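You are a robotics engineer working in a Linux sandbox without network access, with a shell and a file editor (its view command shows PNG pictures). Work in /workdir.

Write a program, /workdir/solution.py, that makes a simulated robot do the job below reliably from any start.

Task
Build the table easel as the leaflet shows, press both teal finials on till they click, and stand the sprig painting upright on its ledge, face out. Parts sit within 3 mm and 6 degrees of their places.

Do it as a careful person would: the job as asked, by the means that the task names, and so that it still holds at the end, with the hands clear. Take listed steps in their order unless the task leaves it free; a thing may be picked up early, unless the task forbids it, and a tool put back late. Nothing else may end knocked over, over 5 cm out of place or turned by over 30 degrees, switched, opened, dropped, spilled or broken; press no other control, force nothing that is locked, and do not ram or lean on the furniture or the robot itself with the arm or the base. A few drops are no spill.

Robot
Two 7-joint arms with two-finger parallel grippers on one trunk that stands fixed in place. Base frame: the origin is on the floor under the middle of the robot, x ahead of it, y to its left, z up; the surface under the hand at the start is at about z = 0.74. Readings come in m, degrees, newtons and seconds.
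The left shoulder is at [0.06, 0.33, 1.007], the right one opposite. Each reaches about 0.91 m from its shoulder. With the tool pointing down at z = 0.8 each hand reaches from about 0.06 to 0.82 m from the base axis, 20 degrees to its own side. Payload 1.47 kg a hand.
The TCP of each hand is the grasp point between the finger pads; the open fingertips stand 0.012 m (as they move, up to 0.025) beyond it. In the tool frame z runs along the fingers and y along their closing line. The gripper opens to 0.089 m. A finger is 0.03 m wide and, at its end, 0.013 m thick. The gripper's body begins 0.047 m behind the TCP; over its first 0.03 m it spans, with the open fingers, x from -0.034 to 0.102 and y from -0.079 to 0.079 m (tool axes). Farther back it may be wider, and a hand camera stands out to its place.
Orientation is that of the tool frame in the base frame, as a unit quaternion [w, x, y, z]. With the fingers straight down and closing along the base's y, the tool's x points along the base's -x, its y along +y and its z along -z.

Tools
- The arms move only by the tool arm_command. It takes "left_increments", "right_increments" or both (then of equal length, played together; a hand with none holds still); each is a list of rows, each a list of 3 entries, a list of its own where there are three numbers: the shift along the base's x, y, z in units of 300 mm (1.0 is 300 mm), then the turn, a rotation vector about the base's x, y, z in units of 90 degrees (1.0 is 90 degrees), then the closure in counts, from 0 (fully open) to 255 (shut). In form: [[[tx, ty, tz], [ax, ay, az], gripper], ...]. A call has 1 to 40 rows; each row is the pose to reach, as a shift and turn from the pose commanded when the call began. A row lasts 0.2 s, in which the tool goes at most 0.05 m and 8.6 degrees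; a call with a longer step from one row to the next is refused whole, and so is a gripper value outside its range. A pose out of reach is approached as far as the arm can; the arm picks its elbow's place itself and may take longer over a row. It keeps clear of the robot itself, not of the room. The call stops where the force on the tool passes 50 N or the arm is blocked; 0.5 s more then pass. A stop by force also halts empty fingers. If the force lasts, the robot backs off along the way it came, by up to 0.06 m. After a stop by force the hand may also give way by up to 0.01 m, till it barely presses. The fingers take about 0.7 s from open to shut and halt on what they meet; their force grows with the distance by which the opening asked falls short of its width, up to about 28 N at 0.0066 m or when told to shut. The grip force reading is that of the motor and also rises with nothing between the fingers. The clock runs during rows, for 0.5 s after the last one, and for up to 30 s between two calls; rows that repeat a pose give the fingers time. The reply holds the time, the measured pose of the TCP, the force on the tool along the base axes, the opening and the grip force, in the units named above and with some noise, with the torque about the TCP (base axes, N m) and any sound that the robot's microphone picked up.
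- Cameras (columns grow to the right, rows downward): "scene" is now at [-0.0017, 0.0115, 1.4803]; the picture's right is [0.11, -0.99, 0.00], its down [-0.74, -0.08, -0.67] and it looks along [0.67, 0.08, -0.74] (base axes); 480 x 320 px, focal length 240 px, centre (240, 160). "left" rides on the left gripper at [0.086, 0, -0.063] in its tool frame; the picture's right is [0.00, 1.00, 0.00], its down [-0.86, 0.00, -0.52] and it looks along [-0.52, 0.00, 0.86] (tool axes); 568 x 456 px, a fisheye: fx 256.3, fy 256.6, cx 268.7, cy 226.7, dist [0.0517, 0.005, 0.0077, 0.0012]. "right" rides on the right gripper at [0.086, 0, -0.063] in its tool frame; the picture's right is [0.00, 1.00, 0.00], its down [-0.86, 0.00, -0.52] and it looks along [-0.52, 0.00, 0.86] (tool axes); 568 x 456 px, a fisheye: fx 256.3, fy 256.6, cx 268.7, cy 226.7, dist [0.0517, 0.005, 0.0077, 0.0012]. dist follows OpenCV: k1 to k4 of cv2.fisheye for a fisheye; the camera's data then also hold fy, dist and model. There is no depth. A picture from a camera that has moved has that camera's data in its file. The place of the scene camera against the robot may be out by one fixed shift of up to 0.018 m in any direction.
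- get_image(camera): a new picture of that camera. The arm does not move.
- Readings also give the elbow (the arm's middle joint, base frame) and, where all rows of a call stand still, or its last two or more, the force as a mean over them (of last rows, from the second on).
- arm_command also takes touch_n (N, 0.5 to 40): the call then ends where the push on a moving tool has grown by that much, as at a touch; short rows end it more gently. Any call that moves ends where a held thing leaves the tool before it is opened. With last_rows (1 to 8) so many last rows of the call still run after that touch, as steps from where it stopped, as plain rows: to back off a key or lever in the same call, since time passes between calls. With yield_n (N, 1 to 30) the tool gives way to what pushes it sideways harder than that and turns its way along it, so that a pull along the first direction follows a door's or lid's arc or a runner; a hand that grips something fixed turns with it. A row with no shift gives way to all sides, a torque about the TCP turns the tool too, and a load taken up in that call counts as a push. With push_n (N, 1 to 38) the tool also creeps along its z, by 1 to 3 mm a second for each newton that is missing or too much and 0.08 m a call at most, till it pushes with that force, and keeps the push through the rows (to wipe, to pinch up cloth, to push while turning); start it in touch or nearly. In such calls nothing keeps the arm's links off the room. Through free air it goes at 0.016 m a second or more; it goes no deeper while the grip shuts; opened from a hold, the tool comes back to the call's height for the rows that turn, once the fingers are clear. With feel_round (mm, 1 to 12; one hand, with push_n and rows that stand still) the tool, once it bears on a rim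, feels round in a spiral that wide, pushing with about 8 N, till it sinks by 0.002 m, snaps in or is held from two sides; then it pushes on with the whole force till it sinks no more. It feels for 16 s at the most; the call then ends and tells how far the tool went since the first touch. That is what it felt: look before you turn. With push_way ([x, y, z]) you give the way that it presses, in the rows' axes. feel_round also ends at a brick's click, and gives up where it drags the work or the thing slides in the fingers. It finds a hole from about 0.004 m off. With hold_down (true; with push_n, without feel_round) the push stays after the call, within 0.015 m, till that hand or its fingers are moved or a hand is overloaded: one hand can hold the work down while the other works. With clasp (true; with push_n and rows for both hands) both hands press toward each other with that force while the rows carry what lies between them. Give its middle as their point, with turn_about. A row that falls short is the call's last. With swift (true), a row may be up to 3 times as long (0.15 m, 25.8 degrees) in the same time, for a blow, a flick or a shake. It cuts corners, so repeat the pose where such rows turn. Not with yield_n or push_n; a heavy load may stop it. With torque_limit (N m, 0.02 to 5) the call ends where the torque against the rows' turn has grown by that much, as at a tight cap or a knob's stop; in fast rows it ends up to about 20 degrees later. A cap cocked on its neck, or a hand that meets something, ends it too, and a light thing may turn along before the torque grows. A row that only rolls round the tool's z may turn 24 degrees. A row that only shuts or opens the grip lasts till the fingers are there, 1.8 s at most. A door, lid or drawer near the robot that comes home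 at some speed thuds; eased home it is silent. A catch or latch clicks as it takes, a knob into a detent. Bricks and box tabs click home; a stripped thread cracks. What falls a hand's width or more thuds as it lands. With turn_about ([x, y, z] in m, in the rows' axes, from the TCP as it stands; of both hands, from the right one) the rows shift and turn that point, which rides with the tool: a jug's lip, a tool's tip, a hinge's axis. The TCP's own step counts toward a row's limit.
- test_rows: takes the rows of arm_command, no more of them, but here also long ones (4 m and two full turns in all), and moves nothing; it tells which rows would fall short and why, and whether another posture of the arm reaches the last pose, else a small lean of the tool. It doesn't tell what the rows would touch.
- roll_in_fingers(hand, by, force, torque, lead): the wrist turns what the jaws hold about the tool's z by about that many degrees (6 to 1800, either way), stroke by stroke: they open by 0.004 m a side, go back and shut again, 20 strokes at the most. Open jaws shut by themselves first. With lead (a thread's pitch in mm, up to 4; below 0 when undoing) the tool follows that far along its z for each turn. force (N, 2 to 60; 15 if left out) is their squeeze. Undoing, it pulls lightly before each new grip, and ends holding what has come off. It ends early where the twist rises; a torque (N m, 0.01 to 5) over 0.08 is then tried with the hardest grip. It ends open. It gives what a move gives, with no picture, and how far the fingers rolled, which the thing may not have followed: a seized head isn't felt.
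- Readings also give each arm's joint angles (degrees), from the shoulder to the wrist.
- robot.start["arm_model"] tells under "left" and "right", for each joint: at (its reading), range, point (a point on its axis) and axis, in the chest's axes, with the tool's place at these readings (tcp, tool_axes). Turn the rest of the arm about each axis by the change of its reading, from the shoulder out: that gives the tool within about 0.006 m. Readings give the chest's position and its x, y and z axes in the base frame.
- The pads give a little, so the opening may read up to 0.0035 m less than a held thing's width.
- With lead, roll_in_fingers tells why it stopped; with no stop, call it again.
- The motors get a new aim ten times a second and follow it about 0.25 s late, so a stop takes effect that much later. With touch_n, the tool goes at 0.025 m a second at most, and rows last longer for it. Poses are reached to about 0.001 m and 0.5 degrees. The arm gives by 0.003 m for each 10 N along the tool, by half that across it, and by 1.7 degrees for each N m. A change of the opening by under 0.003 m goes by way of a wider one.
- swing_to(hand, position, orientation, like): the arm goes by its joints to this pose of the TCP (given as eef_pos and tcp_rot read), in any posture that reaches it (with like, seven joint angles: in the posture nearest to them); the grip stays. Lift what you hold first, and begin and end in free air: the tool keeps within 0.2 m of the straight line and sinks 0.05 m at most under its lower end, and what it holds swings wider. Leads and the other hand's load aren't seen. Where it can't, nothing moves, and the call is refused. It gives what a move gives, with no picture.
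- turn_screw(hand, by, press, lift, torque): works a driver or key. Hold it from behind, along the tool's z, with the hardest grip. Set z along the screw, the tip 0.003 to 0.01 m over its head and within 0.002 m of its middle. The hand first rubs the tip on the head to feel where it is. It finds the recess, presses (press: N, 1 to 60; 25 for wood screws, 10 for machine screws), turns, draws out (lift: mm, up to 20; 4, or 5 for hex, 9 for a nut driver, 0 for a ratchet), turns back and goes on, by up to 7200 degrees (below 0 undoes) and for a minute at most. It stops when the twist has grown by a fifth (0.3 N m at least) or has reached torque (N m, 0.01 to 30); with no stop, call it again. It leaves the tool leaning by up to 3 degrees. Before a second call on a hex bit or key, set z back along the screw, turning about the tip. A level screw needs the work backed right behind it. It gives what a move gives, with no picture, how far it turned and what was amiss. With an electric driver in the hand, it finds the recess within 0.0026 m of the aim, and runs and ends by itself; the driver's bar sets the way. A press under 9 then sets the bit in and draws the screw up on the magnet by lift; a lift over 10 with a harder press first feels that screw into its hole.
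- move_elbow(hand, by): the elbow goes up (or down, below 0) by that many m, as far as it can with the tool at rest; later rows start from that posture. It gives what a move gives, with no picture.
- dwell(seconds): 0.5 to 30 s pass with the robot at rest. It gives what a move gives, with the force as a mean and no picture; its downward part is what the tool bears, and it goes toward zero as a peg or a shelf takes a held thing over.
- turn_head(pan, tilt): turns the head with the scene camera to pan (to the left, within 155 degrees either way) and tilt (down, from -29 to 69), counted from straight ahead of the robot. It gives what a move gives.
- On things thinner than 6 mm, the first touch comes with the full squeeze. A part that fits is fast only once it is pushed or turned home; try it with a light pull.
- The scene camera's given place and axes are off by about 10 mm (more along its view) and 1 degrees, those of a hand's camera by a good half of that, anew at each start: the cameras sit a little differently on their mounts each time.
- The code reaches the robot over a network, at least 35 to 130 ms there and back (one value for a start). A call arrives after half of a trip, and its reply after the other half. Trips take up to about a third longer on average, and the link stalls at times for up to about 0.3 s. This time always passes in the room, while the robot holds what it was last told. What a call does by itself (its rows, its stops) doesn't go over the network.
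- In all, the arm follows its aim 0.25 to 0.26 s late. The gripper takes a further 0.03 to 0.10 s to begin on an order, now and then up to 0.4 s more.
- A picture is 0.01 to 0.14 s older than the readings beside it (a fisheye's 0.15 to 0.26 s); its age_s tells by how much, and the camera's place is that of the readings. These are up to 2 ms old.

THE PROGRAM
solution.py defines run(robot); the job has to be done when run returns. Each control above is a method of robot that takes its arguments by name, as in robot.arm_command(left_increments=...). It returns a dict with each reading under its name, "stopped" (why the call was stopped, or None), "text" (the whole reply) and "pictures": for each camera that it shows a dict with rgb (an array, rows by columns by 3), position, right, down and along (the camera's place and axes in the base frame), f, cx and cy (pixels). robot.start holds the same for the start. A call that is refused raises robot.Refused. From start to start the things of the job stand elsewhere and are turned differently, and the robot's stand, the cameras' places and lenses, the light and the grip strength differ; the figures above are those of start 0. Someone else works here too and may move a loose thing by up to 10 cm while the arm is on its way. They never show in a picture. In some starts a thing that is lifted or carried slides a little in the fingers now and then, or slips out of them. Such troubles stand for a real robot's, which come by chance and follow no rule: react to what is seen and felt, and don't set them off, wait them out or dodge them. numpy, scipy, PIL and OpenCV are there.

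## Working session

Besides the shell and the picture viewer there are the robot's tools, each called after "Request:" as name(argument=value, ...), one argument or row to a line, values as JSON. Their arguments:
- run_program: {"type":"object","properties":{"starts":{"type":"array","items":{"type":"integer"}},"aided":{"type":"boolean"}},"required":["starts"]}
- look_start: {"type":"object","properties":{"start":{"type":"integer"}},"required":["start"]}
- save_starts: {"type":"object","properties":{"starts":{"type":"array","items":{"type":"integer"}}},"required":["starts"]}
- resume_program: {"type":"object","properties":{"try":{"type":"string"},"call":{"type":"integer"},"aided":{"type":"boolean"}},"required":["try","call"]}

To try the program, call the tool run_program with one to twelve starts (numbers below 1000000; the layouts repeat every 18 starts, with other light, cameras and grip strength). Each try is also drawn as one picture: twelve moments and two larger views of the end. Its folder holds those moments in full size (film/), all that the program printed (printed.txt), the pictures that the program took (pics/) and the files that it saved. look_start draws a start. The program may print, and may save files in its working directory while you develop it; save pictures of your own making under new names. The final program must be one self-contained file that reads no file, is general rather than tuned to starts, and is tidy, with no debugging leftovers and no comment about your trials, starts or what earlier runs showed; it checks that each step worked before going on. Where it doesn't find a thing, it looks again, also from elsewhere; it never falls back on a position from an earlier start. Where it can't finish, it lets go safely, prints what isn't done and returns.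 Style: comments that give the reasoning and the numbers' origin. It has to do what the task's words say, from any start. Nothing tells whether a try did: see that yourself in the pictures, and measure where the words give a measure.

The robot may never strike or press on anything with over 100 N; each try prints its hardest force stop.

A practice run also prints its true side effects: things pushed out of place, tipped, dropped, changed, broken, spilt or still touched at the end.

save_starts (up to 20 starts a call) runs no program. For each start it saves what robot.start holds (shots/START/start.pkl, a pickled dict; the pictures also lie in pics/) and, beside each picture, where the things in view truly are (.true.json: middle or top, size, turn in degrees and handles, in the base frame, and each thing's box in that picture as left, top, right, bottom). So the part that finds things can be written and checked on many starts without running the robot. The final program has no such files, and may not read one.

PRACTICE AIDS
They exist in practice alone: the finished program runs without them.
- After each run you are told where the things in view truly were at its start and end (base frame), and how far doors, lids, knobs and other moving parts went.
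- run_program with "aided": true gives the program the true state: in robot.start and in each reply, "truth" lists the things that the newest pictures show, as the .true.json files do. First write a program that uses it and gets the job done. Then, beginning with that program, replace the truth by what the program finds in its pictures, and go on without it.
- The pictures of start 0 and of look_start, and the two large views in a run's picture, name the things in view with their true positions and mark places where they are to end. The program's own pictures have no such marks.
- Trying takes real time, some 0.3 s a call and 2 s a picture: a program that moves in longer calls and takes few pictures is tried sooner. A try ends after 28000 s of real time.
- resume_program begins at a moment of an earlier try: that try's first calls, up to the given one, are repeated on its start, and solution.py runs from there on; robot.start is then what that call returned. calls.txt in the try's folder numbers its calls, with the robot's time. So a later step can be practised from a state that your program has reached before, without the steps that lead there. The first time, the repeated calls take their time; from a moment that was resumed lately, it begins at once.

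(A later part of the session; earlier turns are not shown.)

```bash
cd /workdir; cat src/e_world.py src/f_plan.py
```

```text
# ---------------------------------------------------------------- what is where

def resting(shape, rotation):
    """A part turned by rotation, with its middle over the origin and its lowest point at z = 0."""
    T = rotation @ shift(-shape.middle)
    return shift(0, 0, -apply(T, shape.corners)[:, 2].min()) @ T


# The ways in which a part can lie on a level surface, as turns from upright; the odd angles are
# those of the faces of its convex hull.
RESTS = {shape: [resting(shape, turn(axis, angle)) for axis, angle in turns] for shape, turns in {
    BASE: [(Y, 0)],
    SIDE: [(X, 90), (X, -90)],
    LEDGE: [(Y, 0), (Y, -90), (Y, 90), (Y, 155.8)],
    RAIL: [(Y, 0), (Y, 90)],
    FINIAL: [(Y, 0), (Y, 79.5), (Y, 180)],
    PAINTING: [(Y, 0), (Y, 90)]}.items()}

# Turns that leave a part looking and working the same.
SYMMETRIES = {shape: [np.eye(4)] for shape in RESTS}
SYMMETRIES[FINIAL] = [turn(Z, angle) for angle in range(0, 360, 15)]
SYMMETRIES[RAIL] += [shift(RAIL.middle) @ turn(axis, 180) @ shift(-RAIL.middle) for axis in (X, Y, Z)]

# What redness() gives for each part's colour under any of the lights; it tells the ledge from the rail.
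TINTS = {BASE: (0.12, 0.42), SIDE: (0.14, 0.42), LEDGE: (0.32, 0.7), RAIL: (0.06, 0.25),
         FINIAL: (-0.9, -0.1), PAINTING: (0.02, 0.35)}

BLOCK_DEPTHS = {SIDE: 12 * MM, PAINTING: 18 * MM}   # how deep these stand in their blocks

FOUND = 0.52   # a part that is there has a support of 0.6 to 0.9, a chance match less than 0.45


def misfit(shape, T, goal):
    """By how far (m) and how much (degrees) a part is off a goal, whichever of its like ways round it is."""
    degrees = min(angle_between(T, goal @ S) for S in SYMMETRIES[shape])
    if shape is FINIAL:
        degrees = tilt(inverse(goal) @ T)
    return np.linalg.norm(apply(T, shape.middle) - apply(goal, shape.middle)), degrees


class Part:
    """A piece of the kit. It has no pose while it is lost or held; once built in, it has a step and a seat."""

    def __init__(self, shape, home=None):
        self.shape, self.name, self.home = shape, shape.name, home   # home: where on the board it is kept
        self.pose = self.last = None
        self.step = self.seat = None   # the seat is its pose on the base
        self.sure = False              # whether it is known which way round it lies

    def lose(self):
        self.last = self.last if self.pose is None else self.pose
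        self.pose, self.step, self.seat, self.sure = None, None, None, False


class World:
    """The board and the parts, as last seen."""

    def __init__(self, board):
        self.base, self.board = Part(BASE, shift(-60 * MM, 0, 18 * MM)), board
        self.parts = [self.base, *(Part(SIDE, T) for T in SIDE_BLOCKS), Part(PAINTING, PAINTING_BLOCK),
                      Part(RAIL), Part(LEDGE), Part(FINIAL), Part(FINIAL)]

    def slabs(self):
        return [TABLE_SLAB.moved(self.board), BOARD_SLAB.moved(self.board)]

    def solids(self, *but):
        """All that stands on the table and the board, but the given parts."""
        return BOARD.at(self.board) + [solid for part in self.parts if part.pose is not None and part not in but
                                       for solid in part.shape.at(part.pose)]

    def ground(self, points):
        """The points, let down onto the table, the board or the base."""
        points = np.array(points, float)
        points[..., 2] = self.board[2, 3] - 6 * MM
        for T, half in ((self.board, (0.16, 0.39)), (self.base.pose, (0.06, 0.08))):
            if T is not None:
                points[(np.abs(apply(inverse(T), points)[..., :2]) < half).all(-1), 2] = T[2, 3]
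        return points

    def built(self):
        return [part for part in self.parts if part.seat is not None]

    def put(self, part, T):
        """Note a pose; what is built on the base moves with it."""
        part.pose = T
        if part is self.base:
            for other in self.built():
                other.pose = T @ other.seat

    def follow(self, part, views, screens=()):
        """Measure a part anew near where it was, or the whole easel for the base. False if it is not there."""
        members = self.built() if part is self.base else []
        shape = part.shape.joined([(other.shape, other.seat) for other in members])
        fit = track(shape, part.pose, views, self.solids(part, *members) + list(screens),
                    (0.7, 0.7, 0.3, 0.1, 0.1, 0.5), (6, 6, 0.3, 0.1, 0.1, 5))
        if fit.support < FOUND - 0.07:
            return False
        self.put(part, fit.pose)
        return True

    def review(self, views, parts, drop=False):
        """Whether the pictures show built parts in their places; with drop, those that are not count as loose."""
        well = self.follow(self.base, views)
        for part in parts:
            fit = track(part.shape, part.pose, views, self.solids(part), (0.7, 0.7, 0.7, 0.5, 0.5, 0.7), (3, 3, 4, 3, 3, 3))
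            seen, seat = fit.support > FOUND - 0.1, part.step.final
            if part.shape is PAINTING and seen:   # it may stand anywhere along the ledge for now
                seat = shift(0, np.clip(apply(inverse(self.base.pose) @ fit.pose, PAINTING.middle)[1], -0.02, 0.02), 0) @ seat
                part.seat, part.pose = seat, self.base.pose @ seat
            offset, degrees = misfit(part.shape, fit.pose, self.base.pose @ seat)
            off = offset > 2.5 * MM or degrees > 4.5
            well = well and seen and not off
            if drop and fit.count > 60 and (fit.support < 0.3 or fit.support > FOUND and off):
                part.lose()
                part.pose = fit.pose if seen else None
        return well

    def stages(self, part, near):
        """Poses at which a part could be put down for a while, the nearest first."""
        if part.shape in BLOCK_DEPTHS:
            blocks = [self.board @ other.home for other in self.parts if other.shape is part.shape]
            free = [T for T in blocks if clearance(apply(T, [part.shape.middle]), self.solids(part)) > 0]
            yield from sorted(free, key=lambda T: distance(T, near))
        solids, rests = self.solids(part), RESTS[part.shape][:2 if part.shape in (SIDE, FINIAL) else 1]
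        spots = apply(self.board, ground_grid((-0.13, -0.33), (0.13, 0.34), 0.03).reshape(-1, 3))
        offered = []
        for spot in sorted(spots, key=lambda spot: np.linalg.norm(spot - apply(near, part.shape.middle))):
            for rest, yaw in itertools.product(rests, range(0, 360, 45)):
                T = level(spot, yaw) @ rest
                skin = apply(T, part.shape.skin)
                if (clearance(skin, solids) >= 0.03 and np.ptp(self.ground(skin)[:, 2]) < MM
                        and all(np.any(np.array(misfit(part.shape, T, old)) > (0.08, 20)) for old in offered)):
                    offered.append(T)
                    yield T

    def watch(self, view, *but):
        """Give up for lost the loose parts that a picture should show well and doesn't: someone moved them."""
        for part in self.parts[1:]:
            if part.pose is not None and part.seat is None and part not in but and distance(view.pose, part.pose) < 0.33:
                fit = locate(part.shape, part.pose, [view], self.solids(part), (0.7, 0.7, 0.3, 0.2, 0.2, 0.5))
                whole = len(part.shape.outline(apply(inverse(part.pose), view.eye))[0])
                if fit.count > 0.7 * whole and fit.support < 0.35:
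                    part.lose()

    def judge(self, part, guess, views, propped=False):
        """Fit a part near a guess; the support is marked down for a wrong colour or a place that is taken."""
        others = self.solids(part)
        spread = (7, 7, 8, 12, 12, 6) if propped else (4, 4, 1, 0.3, 0.3, 15 if part.shape is FINIAL else 3)
        fit = locate(part.shape, guess, views, others, spread)
        low, high = TINTS[part.shape]
        tint = redness(part.shape, fit.pose, views, others)
        fit.support -= 3 * max(low - tint, tint - high, 0)
        sunk = np.min([solid.gap(apply(fit.pose, part.shape.skin)) for solid in others + self.slabs()], axis=0)
        if (sunk < -3 * MM).mean() > 0.15 or fit.count < 30:
            fit.support = 0
        return fit

    def settled(self, shape, T):
        """The pose made exactly level and set on the ground, if it is within measuring error of that."""
        for rest in RESTS[shape]:
            up = (T @ inverse(rest))[:3, 2]
            if shape is FINIAL:   # round: only the slope of its axis counts, and its y is taken level
                axis = T[:3, 2]
                if abs(tilt(T) - tilt(rest)) > 9:
                    continue
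                flat = level(apply(T, shape.middle), np.degrees(np.arctan2(axis[1], axis[0])))
            elif up[2] > np.cos(np.radians(2.5)):
                flat = level(apply(T, shape.middle), heading(T @ inverse(rest)))
            else:
                continue
            flat[:3, 3] = self.ground(flat[:3, 3])
            if abs(apply(flat @ rest, shape.middle)[2] - apply(T, shape.middle)[2]) < 2.5 * MM:
                return flat @ rest
        return T

    def variants(self, shape, T):
        """The other ways in which a part could lie at the same place, lengthwise as in T."""
        spot = self.ground(apply(T, shape.middle))
        if shape is FINIAL:
            upright, lying, head_down = RESTS[FINIAL]
            return [shift(spot) @ way for way in [upright, head_down] + [turn(Z, yaw) @ lying for yaw in range(0, 360, 45)]]
        if shape in (LEDGE, RAIL):
            yaw = np.degrees(np.arctan2(-T[0, 1], T[1, 1]))
            return [level(spot, yaw + half) @ rest for rest in RESTS[shape] for half in (0, 180)[:1 + (shape is LEDGE)]]
        return []

    def confirm(self, part, guess, views):
        """Settle from close pictures just how a loose part lies. From afar a lip or a finial's foot hardly shows."""
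        best = self.judge(part, guess, views)
        for T in self.variants(part.shape, best.pose):
            if np.any(np.array(misfit(part.shape, T, best.pose)) > (4 * MM, 25)):
                fit = self.judge(part, T, views)
                best = fit if fit.support > best.support + 0.01 else best
        part.sure = best.support > FOUND
        if part.sure:
            self.put(part, self.settled(part.shape, best.pose))
        return part.sure

    def guesses(self, part, sweep):
        """Likely poses of a part anywhere in a sweep, the likeliest first."""
        if part.home is not None:
            yield self.board @ part.home
        if part.shape is FINIAL:
            yield from itertools.chain(*zip(*(self.variants(FINIAL, shift(spot)) for spot in sweep.teal_spots(4))))
            return
        for rest in RESTS[part.shape]:
            for T in sweep.by_edges(part.shape, rest, 4):
                yield T
                if part.shape is LEDGE:   # from above, it hardly shows on which side the lip is
                    yield shift(apply(T, LEDGE.middle)) @ turn(Z, 180) @ shift(-apply(T, LEDGE.middle)) @ T

    def search(self, parts, views, middle=None):
        """Look for lost parts in the pictures, all over the table or round a point."""
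        centre, half = (self.board[:2, 3] - (0.05, 0), (0.26, 0.56)) if middle is None else (middle[:2], 0.2)
        sweep = Sweep(views, self.ground(ground_grid(centre - half, centre + half, Sweep.STEP)))
        for part in parts:
            fits, taken = [Fit(None)], self.solids(part)
            for T in self.guesses(part, sweep):
                if clearance(apply(T, [part.shape.middle]), taken) > -2 * MM:
                    fits.append(self.judge(part, T, views))
                if fits[-1].support > FOUND + 0.08:
                    break
            else:   # it may lie aslant, with one end on something
                fits += [self.judge(part, shift(0, 0, 6 * MM) @ fit.pose, views, propped=True)
                         for fit in sorted(fits[1:], key=lambda fit: -fit.support)[:4]]
            best = max(fits, key=lambda fit: fit.support)
            if best.support > FOUND:
                self.put(part, self.settled(part.shape, best.pose))
                part.sure = part.home is not None and distance(part.pose, self.board @ part.home) < 5 * MM

# ---------------------------------------------------------------- grasps and ways

class Grasp:
    """The tool's pose in a part's frame, the width that it holds, and a cost for a less sure hold."""

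    def __init__(self, T, width, cost):
        self.pose, self.width, self.cost = T, width, cost


def pinches(point, axis, down, width, below, leans, cost=0.0):
    """Grasps that close along axis on a point, leaning about that axis from the direction down.

    The pads' lowest corner comes to lie below the point by below; a leaning pad takes the point
    toward that corner. Sizes in mm; a pad is 30 wide.
    """
    grasps = []
    for lean in leans:
        aside, angle = 8 * np.clip(lean / 30, -1, 1), np.radians(abs(lean))
        depth = (below - (15 - abs(aside)) * np.sin(angle)) / np.cos(angle)
        T = shift(np.array(point) * MM) @ turn(axis, lean) @ pose(np.transpose([np.cross(axis, down), axis, down]))
        T = T @ shift(aside * MM, 0, depth * MM - tip_reach(width * MM))
        grasps += [Grasp(T @ turn(Z, half), width * MM, cost + abs(lean) / 60) for half in (0, 180)]
    return grasps


LEANS = (0, 12, -12, 24, -24, 36, -36)
DEPTHS = ((5, 0), (-0.5, 3))   # tips 2.5 mm over the ground, or, less sure, high enough to stand over the board's edge
SHOVE_GAP = 6 * MM   # fingers that are to push a part come down this far beside it
GRASPS = {
    # On the long peg's axis, deep enough to hold the plate and leave the peg clear of the palm.
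    # Lying flat, it is taken across its flanks, square to the line that halves their taper, by a hand that
    # leans toward the top: leaning as far the other way then stands it up.
    SIDE: (pinches((24, 0, 135), Y, -Z, 12, 22, LEANS[:5])
           + [g for face in (1, -1) for g in pinches((19.4, 0, 100), apply(turn(Y, 5.2), X), -face * Y, 44, 3.5,
                                                     face * np.array([0, 30, 38, 45, 52, 60]), 2)]),
    # In the middle, where the hand passes between the sides, or at an end, outside them.
    LEDGE: [g for y in (0, 64, -64) for below, cost in DEPTHS
            for g in pinches((-3.5, y, 7.5), X, -Z, 27, below, LEANS, cost + abs(y) / 32)],
    RAIL: [g for y in (0, 24, -24, 48, -48) for below, cost in DEPTHS
           for g in pinches((0, y, 7.5), X, -Z, 24, below, LEANS, cost + abs(y) / 30)],
    FINIAL: (pinches((0, 0, 15.5), Y, -Z, 23, 10, LEANS) + pinches((0, 0, 15.5), Y, -Z, 23, 7.5, LEANS, 1) + pinches((0, 0, 15.5), Y, X, 23, 8, (36, 48, 60, -36, -48, -60), 1)
             + pinches((0, 0, 15.5), Y, Z, 23, 4.5, (0, 24, -24), 1)),
    # By the top edge only, so that the rear finger stays under the rail.
    PAINTING: pinches((0, 0, 95), X, -Z, 12, 11, LEANS[:3])}


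class Hold:
    """A grasp on a part at one place: the part's pose and the tool's, the opening to come and go with, the cost."""

    def __init__(self, arm, grasp, part_pose, opening=0.0, back=0.0, cost=np.inf):
        self.arm, self.grasp, self.part_pose = arm, grasp, part_pose
        self.tool, self.opening, self.back, self.cost = part_pose @ grasp.pose, opening, back, cost


class Spot:
    """A part at a pose, and how each grasp of each arm would do there."""
    STEEPEST = 62   # degrees of lean beyond which the wrist comes too near the table

    def __init__(self, world, part, T, rise=0.03, strict=True):
        """Plans are strict, so that some room and reach is left for a part that slides in the fingers."""
        self.shape, self.pose, self.rise, self.strict, self.known = part.shape, T, rise, strict, {}
        self.solids, self.slabs = world.solids(part), world.slabs()

    def ways(self, arm, grasp):
        """The like ways round to take a grasp, cheapest first: the tool upright and the wrist mid-range."""
        if (arm, grasp) not in self.known:
            ways = []
            for S in SYMMETRIES[self.shape]:
                tool = self.pose @ S @ grasp.pose
                lean = 180 - tilt(tool)
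                if lean < self.STEEPEST:
                    ways.append([lean / 25 + (arm.chain.roll(tool) / 2.6) ** 4, self.pose @ S, None])
            self.known[arm, grasp] = sorted(ways, key=lambda way: way[0])
        return self.known[arm, grasp]

    def least(self, arm, grasp):
        return min([way[0] for way in self.ways(arm, grasp)], default=np.inf)

    def best(self, arm, grasp):
        best = Hold(arm, grasp, self.pose)
        for way in self.ways(arm, grasp):
            if way[0] < best.cost:
                way[2] = way[2] or self.test(arm, grasp, way[1], way[0])
                best = min(best, way[2], key=lambda hold: hold.cost)
        return best

    def test(self, arm, grasp, T, cost):
        """The hold with its cost, which is endless if the hand has no room or the arm no reach."""
        hold = Hold(arm, grasp, T)
        tool = hold.tool
        hold.back = tip_reach(grasp.width) - apply(inverse(grasp.pose), self.shape.corners)[:, 2].min() + 0.025
        if not arm.chain.near(tool) or clearance(apply(tool, hand_at(grasp.width).corners), self.slabs) < 1.2 * MM:
            return hold
        costs, least = {}, (2.5 if self.strict else 1) * MM
        for opening, narrowness in ((grasp.width + 0.018, 0), (grasp.width + 0.008, 0.5)) if grasp.width else ((0, 0),):
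            skin = hand_at(opening).skin
            room = 0.01 if not opening or clearance(apply(tool, skin), self.shape.at(T), 0.01) > 2 * MM else 0
            for P in ([tool @ shift(0, 0, -back) for back in np.arange(0, hold.back, 0.02)]
                      + [shift(0, 0, self.rise * share) @ tool for share in (0.5, 1)]):
                if room > least:
                    room = min(room, clearance(apply(P, skin), self.solids, 0.01))
            if room > least and clearance(apply(tool, hand_at(opening).corners), self.slabs) > 1.2 * MM:
                costs[opening] = narrowness + 2.5 * (1 - room / 0.01)
        if not costs:
            return hold
        hold.opening = min(costs, key=costs.get)
        q = arm.chain.natural(tool, self.strict)
        for above in (tool @ shift(0, 0, -hold.back), shift(0, 0, self.rise) @ tool):
            if q is None or clearance(arm.chain.wrist(q), self.solids, 0.08) < 0.065:
                return hold
            q = arm.chain.solve(above, q, strict=self.strict)
        if q is not None:
            stretch = max(0.0, np.radians(70) - q[3])   # a nearly straight arm is less exact
            hold.cost = cost + costs[hold.opening] + 1.5 * stretch
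        return hold


def transfer(arms, start, end):
    """The cheapest pair of holds, with one arm and one grasp, at two spots; None if there is none."""
    best, lowest = None, np.inf
    options = [(grasp.cost + start.least(arm, grasp) + end.least(arm, grasp), arm, grasp)
               for arm in arms for grasp in GRASPS[start.shape]]
    for least, arm, grasp in sorted(options, key=lambda option: option[0]):
        if least >= lowest:
            break
        take = start.best(arm, grasp)
        if take.cost < np.inf:
            give = end.best(arm, grasp)
            if grasp.cost + take.cost + give.cost < lowest:
                best, lowest = (take, give), grasp.cost + take.cost + give.cost
    return best


def shove(arms, spot, point, way, length, leans=(0, 15, 30)):
    """The best hold with which shut fingers push a part by length along a level way, from a point on its face."""
    holds = []
    for lean, half, arm in itertools.product(leans, (0, 180), arms):
        axis = np.cross(Z, way)
        tool = turn(axis, -lean) @ pose(np.transpose([np.cross(axis, -Z), axis, -Z]))
        corner = np.sign(tool[:3, 0] @ way) * 15 * MM   # the fingertips' leading edge
        tool = shift(point) @ tool @ shift(-corner, 0, -tip_reach(0)) @ turn(Z, half)
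        start, end = (spot.test(arm, Grasp(inverse(spot.pose) @ shift(way * ahead) @ tool, 0, 0), spot.pose, lean / 60)
                      for ahead in (-SHOVE_GAP, length))
        start.cost += end.cost + (arm.chain.roll(tool) / 2.6) ** 4
        holds.append(start)
    best = min(holds, key=lambda hold: hold.cost)
    return best if best.cost < np.inf else None


def route(world, arm, goal, load=None, lowest=0.0):
    """Poses by which the tool, with a load (points in its frame), gets to a goal clear of everything.

    It rises, crosses and sinks; the lowest crossing wins, since a part that slips then falls least.
    """
    margin = 0.02   # also covers a part that slides in the fingers on the way
    points = hand_at(arm.opening).skin if load is None else np.vstack([hand_at(arm.opening).skin, load])
    solids, start, chain = world.solids() + world.slabs(), arm.aim, arm.chain

    def room(T):
        return clearance(apply(T, points), solids, margin)

    def clear(poses, need):
        q = chain.natural(poses[0], strict=False)
        for T in along(poses, 0.012, 6):
            q = None if q is None or room(T) < need else chain.solve(T, q, strict=False)
            if q is None or clearance(chain.wrist(q), solids, 0.08) < 0.06:
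                return False
        return True

    @functools.lru_cache(maxsize=None)
    def raised(which, height):
        T = (start, goal)[which]
        above = chain.within_reach(shift(0, 0, max(0.0, height - T[2, 3])) @ T) if height > T[2, 3] else T
        if above is not None and room(above) >= margin and clear([T, above], min(2.5 * MM, room(T) - 0.7 * MM)):
            return above
        return None

    floor = max(min(start[2, 3], goal[2, 3]), lowest)
    detours = [(0.0, 0.0)] + [(x, y) for x in (-0.2, -0.1, 0, 0.1) for y in (-0.14, 0, 0.14) if x or y]
    options = itertools.product(np.arange(floor, max(floor, 1.1) + 0.01, 0.02), detours)
    for height, detour in sorted(options, key=lambda option: option[0] + 0.35 * np.hypot(*option[1])):
        A, B = raised(0, height), raised(1, height)
        if A is not None and B is not None:
            middle = chain.halfway(A, B)
            middle[:2, 3] += detour
            if room(middle) >= margin and clear([A, middle, B], margin):
                return [A, middle, B, goal]
    raise Trouble(f"the {arm.name} arm has no clear way")
```

```bash
cd /workdir; cat src/g_job.py
```

```text
# ---------------------------------------------------------------- the job

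class Step:
    """A step of the leaflet: a kind of part, where on the base it is set, and from how far (mm) over that it engages."""

    def __init__(self, name, shape, place, entry, final=None):
        self.name, self.shape, self.entry = name, shape, entry * MM
        self.place = shift(np.array(place) * MM)
        self.final = self.place if final is None else final


# The painting is set down upright, 1.5 mm clear of the lip, and then tipped back about its rear bottom
# edge until it meets the sides' slope.
PAINTING_FOOT = np.array([TOE_PEG[0] + LEDGE_LIP + 7.5, 0, TOE_PEG[2] + LEDGE_FLOOR])
PAINTING_LEAN = shift((PAINTING_FOOT + (5.5, 0, 0)) * MM) @ turn(Y, 18.6) @ shift(-6 * MM, 0, 0)
STEPS = [Step("left side", SIDE, (0, SPAN, 0), 12), Step("right side", SIDE, (0, -SPAN, 0), 12),
         Step("ledge", LEDGE, TOE_PEG, 9.5), Step("rail", RAIL, TOP_PEG, 20),
         Step("left finial", FINIAL, np.add(TOP_PEG, (0, SPAN, RAIL_THICK)), 8),
         Step("right finial", FINIAL, np.add(TOP_PEG, (0, -SPAN, RAIL_THICK)), 8),
         Step("painting", PAINTING, PAINTING_FOOT, 9, PAINTING_LEAN)]

TABLE_HEIGHT = 0.74   # as the task gives it; the board is 6 mm thick
# Poses for an overview, for the left hand: x and y from the board's middle, then turns about z, x and y.
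# The mount can only be told from views that are turned and tilted against each other.
OVERVIEW = [(-0.06, 0.33, 0, 0, -22), (-0.07, 0.26, 80, 0, 0), (-0.13, 0.3, -80, 15, 0), (-0.14, 0.14, -140, 0, -5),
            (-0.08, 0.04, -70, 0, -20), (-0.07, 0.06, 0, -20, 0), (-0.1, 0.2, 20, 25, 10)]
# Where to aim (mm) if a part does not go in: as measured, twice, then round about by a chamfer's width.
NUDGES = [(0, 0), (0, 0), (1.3, 0), (-1.3, 0), (0, 1.3), (0, -1.3), (2.4, 0), (-2.4, 0)]


class Moved(Trouble):
    """A part was not where it had been seen; nothing has been touched."""


class Load:
    """The part that a hand holds, with its pose in the tool frame."""

    def __init__(self, part, hold):
        self.part, self.arm, self.width, self.pose = part, hold.arm, hold.grasp.width, inverse(hold.grasp.pose)

    @property
    def place(self):
        return self.arm.tool @ self.pose

    @property
    def grasp(self):
        return Grasp(inverse(self.pose), self.width, 0)

    def is_held(self):
        return abs(self.arm.opening - self.width + MM) < 3.5 * MM   # the pads give a little


class Job:
    def __init__(self, robot):
        self.robot, self.readings = robot, dict(robot.start)
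        self.arms = [Arm(robot, self.readings, name) for name in ("left", "right")]
        self.world = self.load = None
        self.busy = self.arms[0]   # the arm that was used last; the other one is at rest

    # ------------------------------------------------------------ getting about and looking

    def unfold(self, arm):
        """From the start pose to the rest pose, high over everything, with the wrist unwound."""
        up = arm.aim.copy()
        up[0, 3], up[2, 3] = min(up[0, 3], 0.4), arm.rest[2, 3]
        roll = np.degrees(arm.joints[6]) * np.sign(arm.chain.forward(arm.joints)[2][6, 2])
        arm.travel(up, up @ turn(Z, roll / 2), up @ turn(Z, roll), arm.rest)
        arm.swing(arm.rest)

    def park(self, arm):
        if distance(arm.aim, arm.rest) > 0.01:
            arm.travel(*route(self.world, arm, arm.rest))
        if np.abs(arm.joints - arm.chain.natural(arm.rest)).max() > 0.3:
            arm.swing(arm.rest)

    def go(self, arm, goal):
        if arm is not self.busy:
            self.park(self.busy)
            self.busy = arm
        load = apply(self.load.pose, self.load.part.shape.skin) if self.load else None
        arm.travel(*route(self.world, arm, goal, load), step=0.03 if self.load else 0.045)

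    def find_board(self):
        ground = ground_grid((0.15, -0.75), (1.0, 0.75), Sweep.STEP) + (TABLE_HEIGHT + 6 * MM) * Z
        for pan, down in ((4, 52), (-10, 46), (18, 46), (4, 62)):
            self.robot.turn_head(pan=pan, tilt=down)
            self.robot.dwell(seconds=0.5)
            board = Sweep([View(self.robot.get_image(camera="scene")["pictures"]["scene"])], ground).board()
            if board is not None:
                return board
        raise Trouble("the blue board is nowhere to be seen")

    def overview(self, arm, offset=(0, 0)):
        """Pictures of an arm's half of the table, from over the tallest part."""
        views, s = [], arm.sign
        for x, y, yaw, roll, pitch in OVERVIEW:
            T = arm.chain.within_reach(self.world.board @ shift(x + offset[0], s * (y + offset[1]), 0.255) @ turn(X, s * roll)
                                       @ turn(Y, pitch) @ turn(Z, s * yaw) @ FINGERS_DOWN)
            if T is not None:
                self.go(arm, T)
                arm.grip(FULL_OPENING)
                views.append(arm.look())
        return views

    def survey(self):
        """Calibrate both hand cameras, then measure the board and find the parts."""
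        for arm in self.arms:
            self.unfold(arm)
        self.world, views = World(self.find_board()), []
        for arm in self.arms:
            own = []
            for offset in ((0, 0), (-0.04, -0.05)):
                own += self.overview(arm, offset)
                arm.mount, quality = calibrate(own, self.world.board[2, 3])
                if quality > 0.45:
                    break
            views += own
        fit = locate(BOARD, self.world.board, views, [], (28, 20, 0.7, 0.1, 0.1, 2))
        if fit.support < FOUND - 0.1:
            raise Trouble("the hand cameras do not find the board")
        self.world.board = level(fit.pose[:3, 3], heading(fit.pose))
        self.world.search(self.world.parts, views)

    def views_of(self, point, count):
        """Close pictures of a place from several sides, with the open hand as low as is safe."""
        arm = min(self.arms, key=lambda arm: np.linalg.norm(point - arm.chain.shoulder) - 0.12 * (arm is self.busy))
        solids, skin, views = self.world.solids() + self.world.slabs(), hand_at(FULL_OPENING).skin, []
        x, y, _ = point - arm.chain.shoulder
        for yaw in np.degrees(np.arctan2(y, x)) + arm.sign * np.array([125, -125, 0, 65, -65]):
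            # 40 mm to the camera's far side of the TCP, a thing is in the middle of the picture and clear of the fingers.
            poses = (arm.chain.within_reach(level(point + height * Z, yaw) @ shift(0.04, 0, 0) @ FINGERS_DOWN)
                     for height in np.arange(0.1, 0.31, 0.025))
            T = next((T for T in poses if T is not None and clearance(apply(T, skin), solids, 0.04) >= 0.03), None)
            if T is not None and len(views) < count:
                self.go(arm, T)
                arm.grip(FULL_OPENING)
                views.append(arm.look())
        return views

    def find(self, part):
        """Make sure where and how a loose part lies: at its place, near it, or anywhere on the table."""
        world = self.world
        for offset in (None, (0, 0), (-0.06, 0.06), (0.04, -0.05)):
            if offset is not None:
                views = [view for arm in sorted(self.arms, key=lambda arm: arm is not self.busy)
                         for view in self.overview(arm, offset)]
                world.search([other for other in world.parts if other.pose is None], views)
            for _ in range(2):
                known = part.last if part.pose is None else part.pose
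                if known is None:
                    break
                middle = apply(known, part.shape.middle)
                views = self.views_of(middle, 2 if part.pose is not None else 3)
                if part.pose is not None and world.confirm(part, part.pose, views):
                    return
                part.lose()
                world.search([part], views, middle)
                if part.pose is None:
                    part.last = None
        raise Trouble(f"the {part.name} cannot be found")

    # ------------------------------------------------------------ picking

    def sight(self, part, hold):
        """Look at the part under the hand and fit the grasp to where it is now."""
        before = part.pose
        view = hold.arm.look()
        if not (self.world.follow(part, [view]) if part.sure else self.world.confirm(part, before, [view])):
            part.lose()
            raise Moved(f"the {part.name} is gone")
        self.world.watch(view, part)
        if np.any(np.array(misfit(part.shape, part.pose, before)) > (5 * MM, 5)):
            raise Moved(f"the {part.name} does not lie as it was seen before")
        hold.part_pose = min((part.pose @ S for S in SYMMETRIES[part.shape]), key=lambda T: angle_between(T, hold.part_pose))
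        hold.tool = hold.part_pose @ hold.grasp.pose

    def pick(self, part, hold, rise):
        arm = hold.arm
        self.go(arm, hold.tool @ shift(0, 0, -hold.back))
        arm.grip(hold.opening)
        self.sight(part, hold)
        arm.travel(hold.tool @ shift(0, 0, -hold.back), step=0.02)
        try:
            if arm.feel(hold.tool, 6, step=5 * MM):
                raise Trouble(f"the fingers met something on their way down to the {part.name}")
            self.sight(part, hold)
        except Trouble:
            arm.travel(hold.tool @ shift(0, 0, -hold.back), step=0.015)
            raise
        arm.settle(hold.tool, 0.9 * MM)
        arm.grip(0)
        load = Load(part, hold)
        part.lose()
        if not load.is_held():
            arm.grip(hold.opening)
            arm.travel(hold.tool @ shift(0, 0, -hold.back), step=0.015)
            raise Trouble(f"the fingers missed the {part.name}")
        self.load = load
        arm.travel(shift(0, 0, rise) @ arm.aim, step=0.01)

    # ------------------------------------------------------------ placing

    def measure(self, on_base):
        """See how the part sits in the fingers and, in the same picture, where the easel is."""
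        load, world = self.load, self.world
        view, shape = load.arm.look(), load.part.shape
        if not load.is_held():
            raise Trouble(f"the {shape.name} slipped out")
        # The pads fix it across their faces; along them it may have slid or swung.
        twist = 6 if load.width > 0.035 else 0.7   # on the side's tapered flanks the pads fix less
        near, far = (0.7, 0.4, 0.7, 0.5, 0.7, 0.5), (6, 0.5, 9, twist, 10, twist)
        if shape is PAINTING:   # edge-on, a swing can hardly be told from a slide; it hangs plumb, so take the slide
            far = (0.7, 0.5, 9, 0.7, 0.7, 0.7)
        fit = track(shape, load.place, [view], world.solids(), near, far, frame=view.tool)
        if fit.support < FOUND - 0.1:
            raise Trouble(f"the {shape.name} cannot be made out in the fingers")
        load.pose = inverse(view.tool) @ fit.pose
        if on_base and not world.follow(world.base, [view], shape.at(fit.pose)):
            raise Trouble("the easel is not where it was")

    def align(self, goal, gap, on_base):
        """Hold the part at a gap over its goal, until a new picture asks for hardly any change."""
        load = self.load
        for _ in range(4):
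            target = shift(0, 0, gap) @ goal() @ inverse(load.pose)
            load.arm.travel(target, step=0.012)
            self.measure(on_base)
            if np.all(np.array(misfit(load.part.shape, target @ load.pose, shift(0, 0, gap) @ goal())) < (2 * MM, 2)):
                return

    def lower(self, give, entry, on_base):
        """Carry the part over its place and let it down by touch until it is in. Returns its hold there."""
        load, world, arm = self.load, self.world, self.load.arm
        anchor = (lambda: world.base.pose) if on_base else (lambda: world.board)
        place, nudge = inverse(anchor()) @ give.part_pose, (0, 0)

        def goal():
            return anchor() @ shift(*np.multiply(nudge, MM), 0) @ place

        def height():
            return (apply(load.place, load.part.shape.middle) - apply(goal(), load.part.shape.middle))[2]

        self.go(arm, shift(0, 0, entry + 0.022) @ goal() @ inverse(load.pose))
        self.measure(on_base)
        for nudge in NUDGES:
            give = Spot(world, load.part, goal(), entry + 0.01, strict=False).test(arm, load.grasp, goal(), 0)
            if give.cost == np.inf:
                raise Trouble(f"the {load.part.name} has slid so that the hand has no room")
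            self.align(goal, entry + 5 * MM, on_base)
            arm.settle(shift(0, 0, entry + 4 * MM) @ goal() @ inverse(load.pose), 0.6 * MM, load.pose[:3, 3])
            arm.feel(shift(0, 0, -height() - 9 * MM) @ arm.aim, 5)
            if abs(height()) > 2 * MM:
                self.measure(on_base)
            if abs(height()) < max(entry / 2, 4 * MM):
                return give
            arm.travel(shift(0, 0, max(entry + 5 * MM - height(), 3 * MM)) @ arm.aim, step=0.005)
        raise Trouble(f"the {load.part.name} does not go into its place")

    def press(self):
        """Push a finial home, harder each time, until it clicks."""
        arm = self.load.arm
        for force in (8, 14, 20):
            if "snap" not in arm.heard:
                arm.feel(shift(0, 0, -8 * MM) @ arm.aim, force, step=MM)
        if "snap" not in arm.heard:
            raise Trouble("the finial does not click")

    def tip_back(self):
        """Let the upright painting go and ease its top back between the loose fingers.

        The rail is in the way of leaning it in the grip. It passes its tipping point at 7 degrees and then
        lies on the rear pad, which goes back as far as the rail allows.
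        """
        load, base = self.load, self.world.base.pose
        arm, play = load.arm, 3 * MM
        top = apply(load.place, (0, 0, PAINTING.corners[:, 2].max()))
        arm.grip(load.width + 2 * play)
        tips = apply(arm.aim, hand_at(load.width + 2 * play).corners)[:, 2].min()
        raised = shift(0, 0, top[2] - 7 * MM - tips) @ arm.aim
        pad = apply(inverse(base) @ arm.tool, (0, 0, tip_reach(load.width)))[0] + load.width / 2 + play
        room = RAIL.corners[:, 0].min() + TOP_PEG[0] * MM - 13 * MM - 3 * MM - pad
        arm.travel(raised, step=0.005)
        arm.feel(shift(base[:3, 0] * room) @ raised, 5)
        arm.travel(shift(0, 0, 0.012) @ arm.aim, step=0.002)

    def release(self, give, expected):
        """Open, back off, and note where the part should now be."""
        load, self.load = self.load, None
        if load.arm.closure == 255:
            load.arm.grip(give.opening)
        self.world.put(load.part, expected)
        load.arm.travel(load.arm.aim @ shift(0, 0, -give.back), step=0.012)

    def set_down(self, give=None):
        """Put the held part down at a free place."""
        load = self.load
        if give is None:
            holds = (Spot(self.world, load.part, T).best(load.arm, load.grasp) for T in self.world.stages(load.part, load.place))
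            give = next((hold for hold in holds if hold.cost < np.inf), None)
            if give is None:
                raise Trouble(f"there is no place for the {load.part.name}")
        give = self.lower(give, BLOCK_DEPTHS.get(load.part.shape, 0) * (tilt(give.part_pose) < 5), on_base=False)
        self.release(give, give.part_pose)

    def push(self, part, point, way, length, leans):
        """Push a part along with shut fingers."""
        hold = shove(self.arms, Spot(self.world, part, part.pose), point, way, length, leans)
        if hold is None:
            raise Trouble(f"there is no room to push the {part.name}")
        arm, back = hold.arm, shift(0, 0, -hold.back)
        self.go(arm, hold.tool @ back)
        arm.grip(0)
        if not arm.feel(hold.tool, 4, step=5 * MM):
            arm.settle(hold.tool, 0.6 * MM)
            arm.feel(shift(way * (SHOVE_GAP + length)) @ arm.aim, 4)
        clear = shift(-way * 4 * MM) @ arm.aim
        arm.travel(clear, clear @ back, step=0.01)

    def topple(self, part):
        """Tip a bar that lies on its flank or its back a quarter turn toward upright."""
        corners, up = apply(part.pose, part.shape.corners), part.pose[:3, 2]
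        way = unit(np.cross(part.pose[:3, 1], Z))
        way *= -1 if way @ up > 0 else 1
        top = corners[corners[:, 2] > corners[:, 2].max() - 7 * MM]
        point = apply(part.pose, part.shape.middle)
        point += way * ((top - point) @ way).min() + Z * (top[:, 2].max() - 5 * MM - point[2])
        self.push(part, point, way, 0.02, (0, 15))
        part.lose()

    def centre(self, part):
        """Nothing guides the painting along the ledge: ease it to the middle, by its edge and low, lest it tip."""
        offset = apply(part.seat, PAINTING.middle)[1]
        way = -np.sign(offset) * self.world.base.pose[:3, 1]
        self.push(part, apply(part.pose, (0, np.sign(offset) * 51 * MM, 35 * MM)), way, abs(offset), (20, 30, 40))
        part.seat = part.step.final
        self.world.put(self.world.base, self.world.base.pose)

    # ------------------------------------------------------------ the steps

    def regrasp(self, part, end):
        """Lay a part down in between, where and how it can be taken for its place."""
        start = Spot(self.world, part, part.pose)
        stages = [Spot(self.world, part, T) for T in itertools.islice(self.world.stages(part, part.pose), 60)]
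        ends = [end] + [stage for stage in stages if part.shape is SIDE and tilt(stage.pose) < 5]
        for stage in stages:
            holds = transfer(self.arms, start, stage)
            if holds and any(transfer(self.arms, stage, end) for end in ends if end is not stage):
                self.pick(part, holds[0], start.rise)
                self.set_down(holds[1])
                return
        raise Trouble(f"the {part.name} cannot be taken where it lies")

    def do(self, step):
        world = self.world
        goal = world.base.pose @ step.place
        part = min((part for part in world.parts if part.shape is step.shape and part.step is None),
                   key=lambda part: np.inf if part.pose is None else distance(part.pose, goal))
        if part.pose is None:
            self.find(part)
        if part.shape in (LEDGE, RAIL) and min(tilt(part.pose @ S) for S in SYMMETRIES[part.shape]) > 60:
            return self.topple(part)
        start, end = Spot(world, part, part.pose), Spot(world, part, goal, step.entry + 0.022)
        holds = transfer(self.arms, start, end)
        if holds is None:
            return self.regrasp(part, end)
        arm = holds[0].arm
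        self.pick(part, holds[0], start.rise)
        arm.heard = ""
        give = self.lower(holds[1], step.entry, on_base=True)
        if step.shape is FINIAL:
            self.press()
        elif step.shape is PAINTING:
            self.tip_back()
        self.release(give, world.base.pose @ step.final)
        part.step, part.seat = step, step.final
        if not world.review([arm.look()], [part]):
            self.audit()

    def audit(self):
        """Look the easel over from all sides; what is not in its place counts as open again."""
        world = self.world
        if world.base.pose is None:
            self.find(world.base)
        views = self.views_of(apply(world.base.pose, (0, 0, 0.05)), 3)
        world.review(views, world.built(), drop=True)

    def open_steps(self):
        done = [part.step for part in self.world.parts]
        return [step for step in STEPS if step not in done]

    def recover(self):
        """Get the hand empty and free, whatever went wrong, and see what state the easel is in."""
        load = self.load
        if load and load.is_held():
            self.measure(on_base=False)
            self.set_down()
        elif load:
            load.part.last, self.load = load.place, None
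            load.part.last[:3, 3] = self.world.ground(load.part.last[:3, 3])
            load.arm.grip(load.width + 0.01)
        self.audit()

    def build(self):
        shaken, checked = self.world.base.pose is None, False
        painting = next(part for part in self.world.parts if part.shape is PAINTING)
        for _ in range(40):
            try:
                if shaken:
                    self.recover()
                    shaken = False
                elif self.open_steps():
                    checked = False
                    self.do(self.open_steps()[0])
                elif not checked:
                    self.audit()
                    checked = True
                elif abs(apply(painting.seat, PAINTING.middle)[1]) > 1.8 * MM:
                    checked = False
                    self.centre(painting)
                else:
                    return
            except Trouble as trouble:
                print(f"Trying again: {trouble}.")
                shaken = shaken or not isinstance(trouble, Moved)

    def finish(self):
        self.park(self.busy)


def run(robot):
    job = Job(robot)
    try:
        job.survey()
        job.build()
        job.finish()
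    except (Trouble, robot.Refused) as trouble:
        print(f"Stopped: {trouble}.")
    missing = [step.name for step in (job.open_steps() if job.world else STEPS)]
    print("Not done: " + ", ".join(missing) + "." if missing else "The easel is built and the painting stands on it.")
```

```bash
cd /workdir; cat dev/z_debug.py dev/dbg.py dev/summ.py dev/ed.py dev/build.sh dev/z_t3.py; cat dev/data.py | head -80
```

```text
# ======== dev only
import time as _t, pickle as _pk, traceback as _tb
np.set_printoptions(precision=1,suppress=True,linewidth=200)
_SH={'easel side':SIDE,'easel ledge':LEDGE,'easel top rail':RAIL,'sprig painting':PAINTING,'teal finial':FINIAL,'easel base':BASE}
_D=dict(t0=_t.time(),truth=None,n=0,log=[],job=None,calls=0)
def _p(*a): print(f"[{_t.time()-_D['t0']:.0f}s c{_D['calls']} p{_D['n']}]",*a,flush=True)
def _err(shape,T):
    c=[t for t in _D['truth'] or [] if _SH.get(t['name']) is shape]
    if not c: return ''
    m=apply(T,shape.middle); t=min(c,key=lambda t:np.linalg.norm(m-t['centre']))
    return f"err {(m-t['centre'])*1000} yaw {(heading(T)-t['yaw']-90+90)%180-90:.1f}"
_look=Arm.look
def look(self):
    v=_look(self); _D['truth']=self.readings.get('truth'); _D['n']+=1; v.n=_D['n']
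    pic=dict(self.readings['pictures'][self.name]); pic['rgb']=cv2.imencode('.png',np.asarray(pic['rgb'],np.uint8))[1]
    w=_D['job'].world; l=_D['job'].load
    _D['log'].append(dict(n=v.n,cam=self.name,pic=pic,tool=v.tool,opening=v.opening,truth=_D['truth'],board=w.board,parts=[(p.name,p.pose,p.seat) for p in w.parts],load=l and (l.part.name,l.pose)))
    return v
Arm.look=look
def _wrap(cls,name,before=None,after=None):
    f=getattr(cls,name) if cls else globals()[name]
    def g(*a,**k):
        if before: before(*a,**k)
        r=f(*a,**k)
        if after: after(r,*a,**k)
        return r
    setattr(cls,name,g) if cls else globals().__setitem__(name,g)
_track=track
def track(shape,guess,views,others,near,far,frame=None):
    r=_track(shape,guess,views,others,near,far,frame)
    d=apply(r.pose,shape.middle)-apply(guess,shape.middle); rot=rotation_between(guess,r.pose)
    if frame is not None: d=d@frame[:3,:3]; rot=rot@frame[:3,:3]
    _p(f"    track {shape.name}{' in hand' if frame is not None else ''} s={r.support:.2f} n={r.count} d={d*1000} r={rot}",_err(shape,r.pose)); return r
_wrap(None,'calibrate',after=lambda r,*a:_p('calibrated',round(r[1],2)))
_wrap(World,'search',after=lambda r,w,parts,*a:_p('  search',*[f"\n      {p.name} "+('LOST' if p.pose is None else f"{p.pose[:3,3]*1000} tilt {tilt(p.pose):.0f} {_err(p.shape,p.pose)}") for p in parts]))
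_J=[]
_wrap(World,'judge',after=lambda r,w,p,*a:_J.append(f"{r.support:.2f}"))
_wrap(World,'confirm',before=lambda *a:_J.clear(),after=lambda r,w,p,*a:_p('  confirm',p.name,r,' '.join(_J),*([f'tilt {tilt(p.pose):.0f} head {heading(p.pose):.0f}',_err(p.shape,p.pose)] if r else [])))
_wrap(Job,'do',before=lambda j,s:_p('STEP',s.name))
_wrap(Job,'pick',before=lambda j,p,h,r:_p(f"  pick {p.name} {h.arm.name} at {h.tool[:3,3]*1000} lean {180-tilt(h.tool):.0f} roll {np.degrees(h.arm.chain.roll(h.tool)):.0f} grasp {h.grasp.pose[:3,3]*1000} open {h.opening*1000:.0f} cost {h.cost:.1f}"),
      after=lambda r,j,p,h,rise:_p(f"  lifted w={h.arm.opening*1000:.1f} dq={np.degrees(h.arm.joints-h.arm.chain.natural(h.arm.tool,False)).round() if h.arm.chain.natural(h.arm.tool,False) is not None else None}"))
for _n in ('recover','audit','set_down','regrasp','tip_back','press','release','find','topple','centre'): _wrap(Job,_n,before=lambda j,*a,_n=_n,**k:_p('  '+_n))
def _felt(r,a,target,force,**k):
    l=_D['job'].load
    _p(f"    feel {force}N -> {r} short by {(a.tool[:3,3]-target[:3,3])*1000} F={a.reading('ft_force')} {a.heard}")
_wrap(Arm,'feel',after=_felt)
def _note(r,a,reply):
    if reply.get('stopped') and 'as much as was asked' not in reply['stopped']: _p('    STOPPED',reply['stopped'],a.tool[:3,3]*1000)
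    for line in reply['text'].splitlines():
        if line.startswith('heard'): _p('    '+line)
    f=a.reading('ft_force')
    if np.linalg.norm(f)>12: _p('    FORCE',f)
_wrap(Arm,'note',after=_note)
_wrap(Job,'__init__',after=lambda r,j,*a:_D.update(job=j))
class _R:
    def __init__(s,r): s._r=r
    def __getattr__(s,n):
        f=getattr(s._r,n)
        if n in('start','Refused'): return f
        def g(*a,**k):
            _D['calls']+=1
            if _t.time()-_D['t0']>_D.get('cap',1500): raise KeyboardInterrupt('dev time cap')
            return f(*a,**k)
        return g
def _restore(job,run,n):
    import glob
    d=_pk.load(open(glob.glob(f'/workdir/runs/{run}*/dbg.pkl')[0],'rb')); e=[e for e in d['log'] if e['n']==n][0]
    for a in job.arms: a.mount=d['mounts'][a.name]
    w=job.world=World(e['board'])
    for p,(name,T,seat) in zip(w.parts,e['parts']):
        p.pose,p.seat,p.sure=T,seat,p.home is not None
        if seat is not None: p.step=min((s for s in STEPS if s.shape is p.shape),key=lambda s:distance(s.final,seat))
def _peek(tag,name='painting'):
    j=_D['job']; r=j.robot.get_image(camera=j.busy.name)
    _p('   PEEK',tag,[(t['centre'],t['yaw'],t.get('tilt')) for t in r['truth'] if name in t['name']],'tool',j.busy.tool[:3,3]*1000,'aim',j.busy.aim[:3,3]*1000,f'w {j.busy.opening*1000:.1f}')
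_run=run
def run(robot):
    try: _run(_R(robot))
    except BaseException: print(_tb.format_exc())
    _p('end, clock',_D['job'].readings['clock'])
    _pk.dump(dict(log=_D['log'],mounts={a.name:a.mount for a in _D['job'].arms}),open('dbg.pkl','wb'))
from data import *
class Log:
    def __init__(s,run):
        f=glob.glob(f'/workdir/runs/{run}*/dbg.pkl')[0]; d=pickle.load(open(f,'rb')); s.mounts=d['mounts']; s.e={e['n']:e for e in d['log']}
    def view(s,n):
        e=s.e[n]; pic=dict(e['pic']); pic['rgb']=cv2.imdecode(pic['rgb'],cv2.IMREAD_COLOR)
        return View(pic,e['tool'],e['opening'],s.mounts[e['cam']])
    def world(s,n):
        e=s.e[n]; w=World(e['board'])
        for p,(name,T,seat) in zip(w.parts,e['parts']): p.pose,p.seat=T,seat
        return w
    def truth(s,n,name): return [t for t in s.e[n]['truth'] or [] if name in t['name']]
import sys,glob,re
for d in sorted(glob.glob(f'/workdir/runs/{sys.argv[1]}_start*')):
    L=open(d+'/printed.txt').read().splitlines(); print('==',d.split('/')[-1])
    step=''
    for l in L:
        if 'STEP' in l: step=l.split('STEP')[1]
        m=re.search(r'in hand s=(\S+) n=\d+ d=\[(.*?)\] r=\[(.*?)\]',l)
        slid=m and (max(abs(float(x)) for x in m.group(2).split())>2.5 or float(m.group(1))<0.55)
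        e=re.search(r'track .* err \[(.*?)\]',l); bad=e and max(abs(float(x)) for x in e.group(1).split())>2.2 and 'finial' not in l
        if slid or bad or re.search(r'Trying|Stopped|Not done|is built|end, clock|FORCE|LOST|Error|Interrupt|thud$|topple|centre|regrasp|set_down',l) and 'feel' not in l: print('  ',step,'|',re.sub(r'\s+',' ',l)[:150])
def sub(f,a,b,n=1):
    f='/workdir/src/'+{'a':'a_geom.py','b':'b_view.py','c':'c_arm.py','d':'d_see.py','e':'e_world.py','f':'f_plan.py','g':'g_job.py'}.get(f,f)
    s=open(f).read(); assert a in s,(f,a); assert n!=1 or s.count(a)==1,(f,a,s.count(a)); open(f,'w').write(s.replace(a,b))
#!/bin/bash
cd /workdir; cat src/*.py "$@" > solution.py
_D['cap']=600
def _survey(job):
    for a in job.arms: job.unfold(a); print(job.readings['text'][:300]); _p(a.name,(a.tool[:3,3]-a.rest[:3,3])*1000)
    _restore(job,'019',15)
    for p in job.world.parts: p.sure=True
Job.survey=_survey
del STEPS[3:6]
_tip=Job.tip_back
def tip(self):
    tr,gr,fe=Arm.travel,Arm.grip,Arm.feel
    def w(f,n):
        def g(*a,**k):
            r=f(*a,**k); _peek(n); return r
        return g
    _peek('touch'); Arm.travel,Arm.grip,Arm.feel=w(tr,'travel'),w(gr,'grip'),w(fe,'feel'); _tip(self); Arm.travel,Arm.grip,Arm.feel=tr,gr,fe
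Job.tip_back=tip
Job.audit=lambda s:None
import sys,pickle,glob,time,os
sys.path.insert(0,'/workdir')
import numpy as np
np.set_printoptions(precision=2,suppress=True,linewidth=170)
src=''.join(open(f).read() for f in sorted(glob.glob('/workdir/src/*.py')))
open('/tmp/lib_sol.py','w').write(src); sys.path.insert(0,'/tmp')
from lib_sol import *
LOGS=sorted(glob.glob('/workdir/runs/01[56]*/log.pkl'))
def views(f,cam,tag=None,mount=None):
    return [View(e['pic'],e['tool'],e['opening'] or FULL_OPENING,mount) for e in pickle.load(open(f,'rb')) if e['cam']==cam and tag in (None,e['tag'])]
def truth(f):
    out={}
    for e in pickle.load(open(f,'rb')):
        for t in e['truth'] or []:
            out[(t['name'],round(t['centre'][0],2),round(t['centre'][1],2))]=t
    return list(out.values())
def true_poses(f):
    out=[]
    for t in truth(f):
        c=np.array(t['centre']); n=t['name']
        sh={'easel side':SIDE,'easel ledge':LEDGE,'easel top rail':RAIL,'sprig painting':PAINTING,'teal finial':FINIAL,'easel base':BASE}.get(n)
        if n=='blue project board': out.append((BOARD,shift(c[0],c[1],0.746)))
        if sh: out.append((sh,level(c,t['yaw']+90)@shift(-sh.middle)))
    return out
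def draw(view,items,scale=3,box=None,gamma=0.75):
    im=(255*(np.clip(view.rgb,0,255)/255)**gamma).astype(np.uint8)
    im=cv2.resize(im,None,fx=scale,fy=scale,interpolation=cv2.INTER_CUBIC); allp=[]
    for sh,T in items:
        for v,p,t in visible_edges(sh,T,[view],[s for o,P in items if P is not T for s in o.at(P)]):
            uv=(view.project(apply(T,p))+0.5)*scale-0.5; allp.append(uv)
            for u in uv: cv2.circle(im,tuple(int(x) for x in np.rint(u*16)),12,(0,255,0),-1,cv2.LINE_AA,4)
    if box=='auto' and allp:
        a=allp[0]; l=np.maximum(a.min(0)-15*scale,0).astype(int); h=(a.max(0)+15*scale).astype(int); im=im[l[1]:h[1],l[0]:h[0]]
    elif box is not None and box!='auto': im=im[box[1]*scale:box[3]*scale,box[0]*scale:box[2]*scale]
    return im
def sheet(f,ims,width=1500):
    rows=[[]]
    for im in ims:
        if sum(i.shape[1]+4 for i in rows[-1])+im.shape[1]>width and rows[-1]: rows.append([])
        rows[-1].append(im)
    R=[]
    for r in rows:
        h=max(i.shape[0] for i in r); R.append(np.hstack([np.pad(i,((0,h-i.shape[0]+4),(0,4),(0,0))) for i in r]))
    w=max(r.shape[1] for r in R)
    cv2.imwrite(f,np.vstack([np.pad(r,((0,0),(0,w-r.shape[1]),(0,0))) for r in R])[:,:,::-1])
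```

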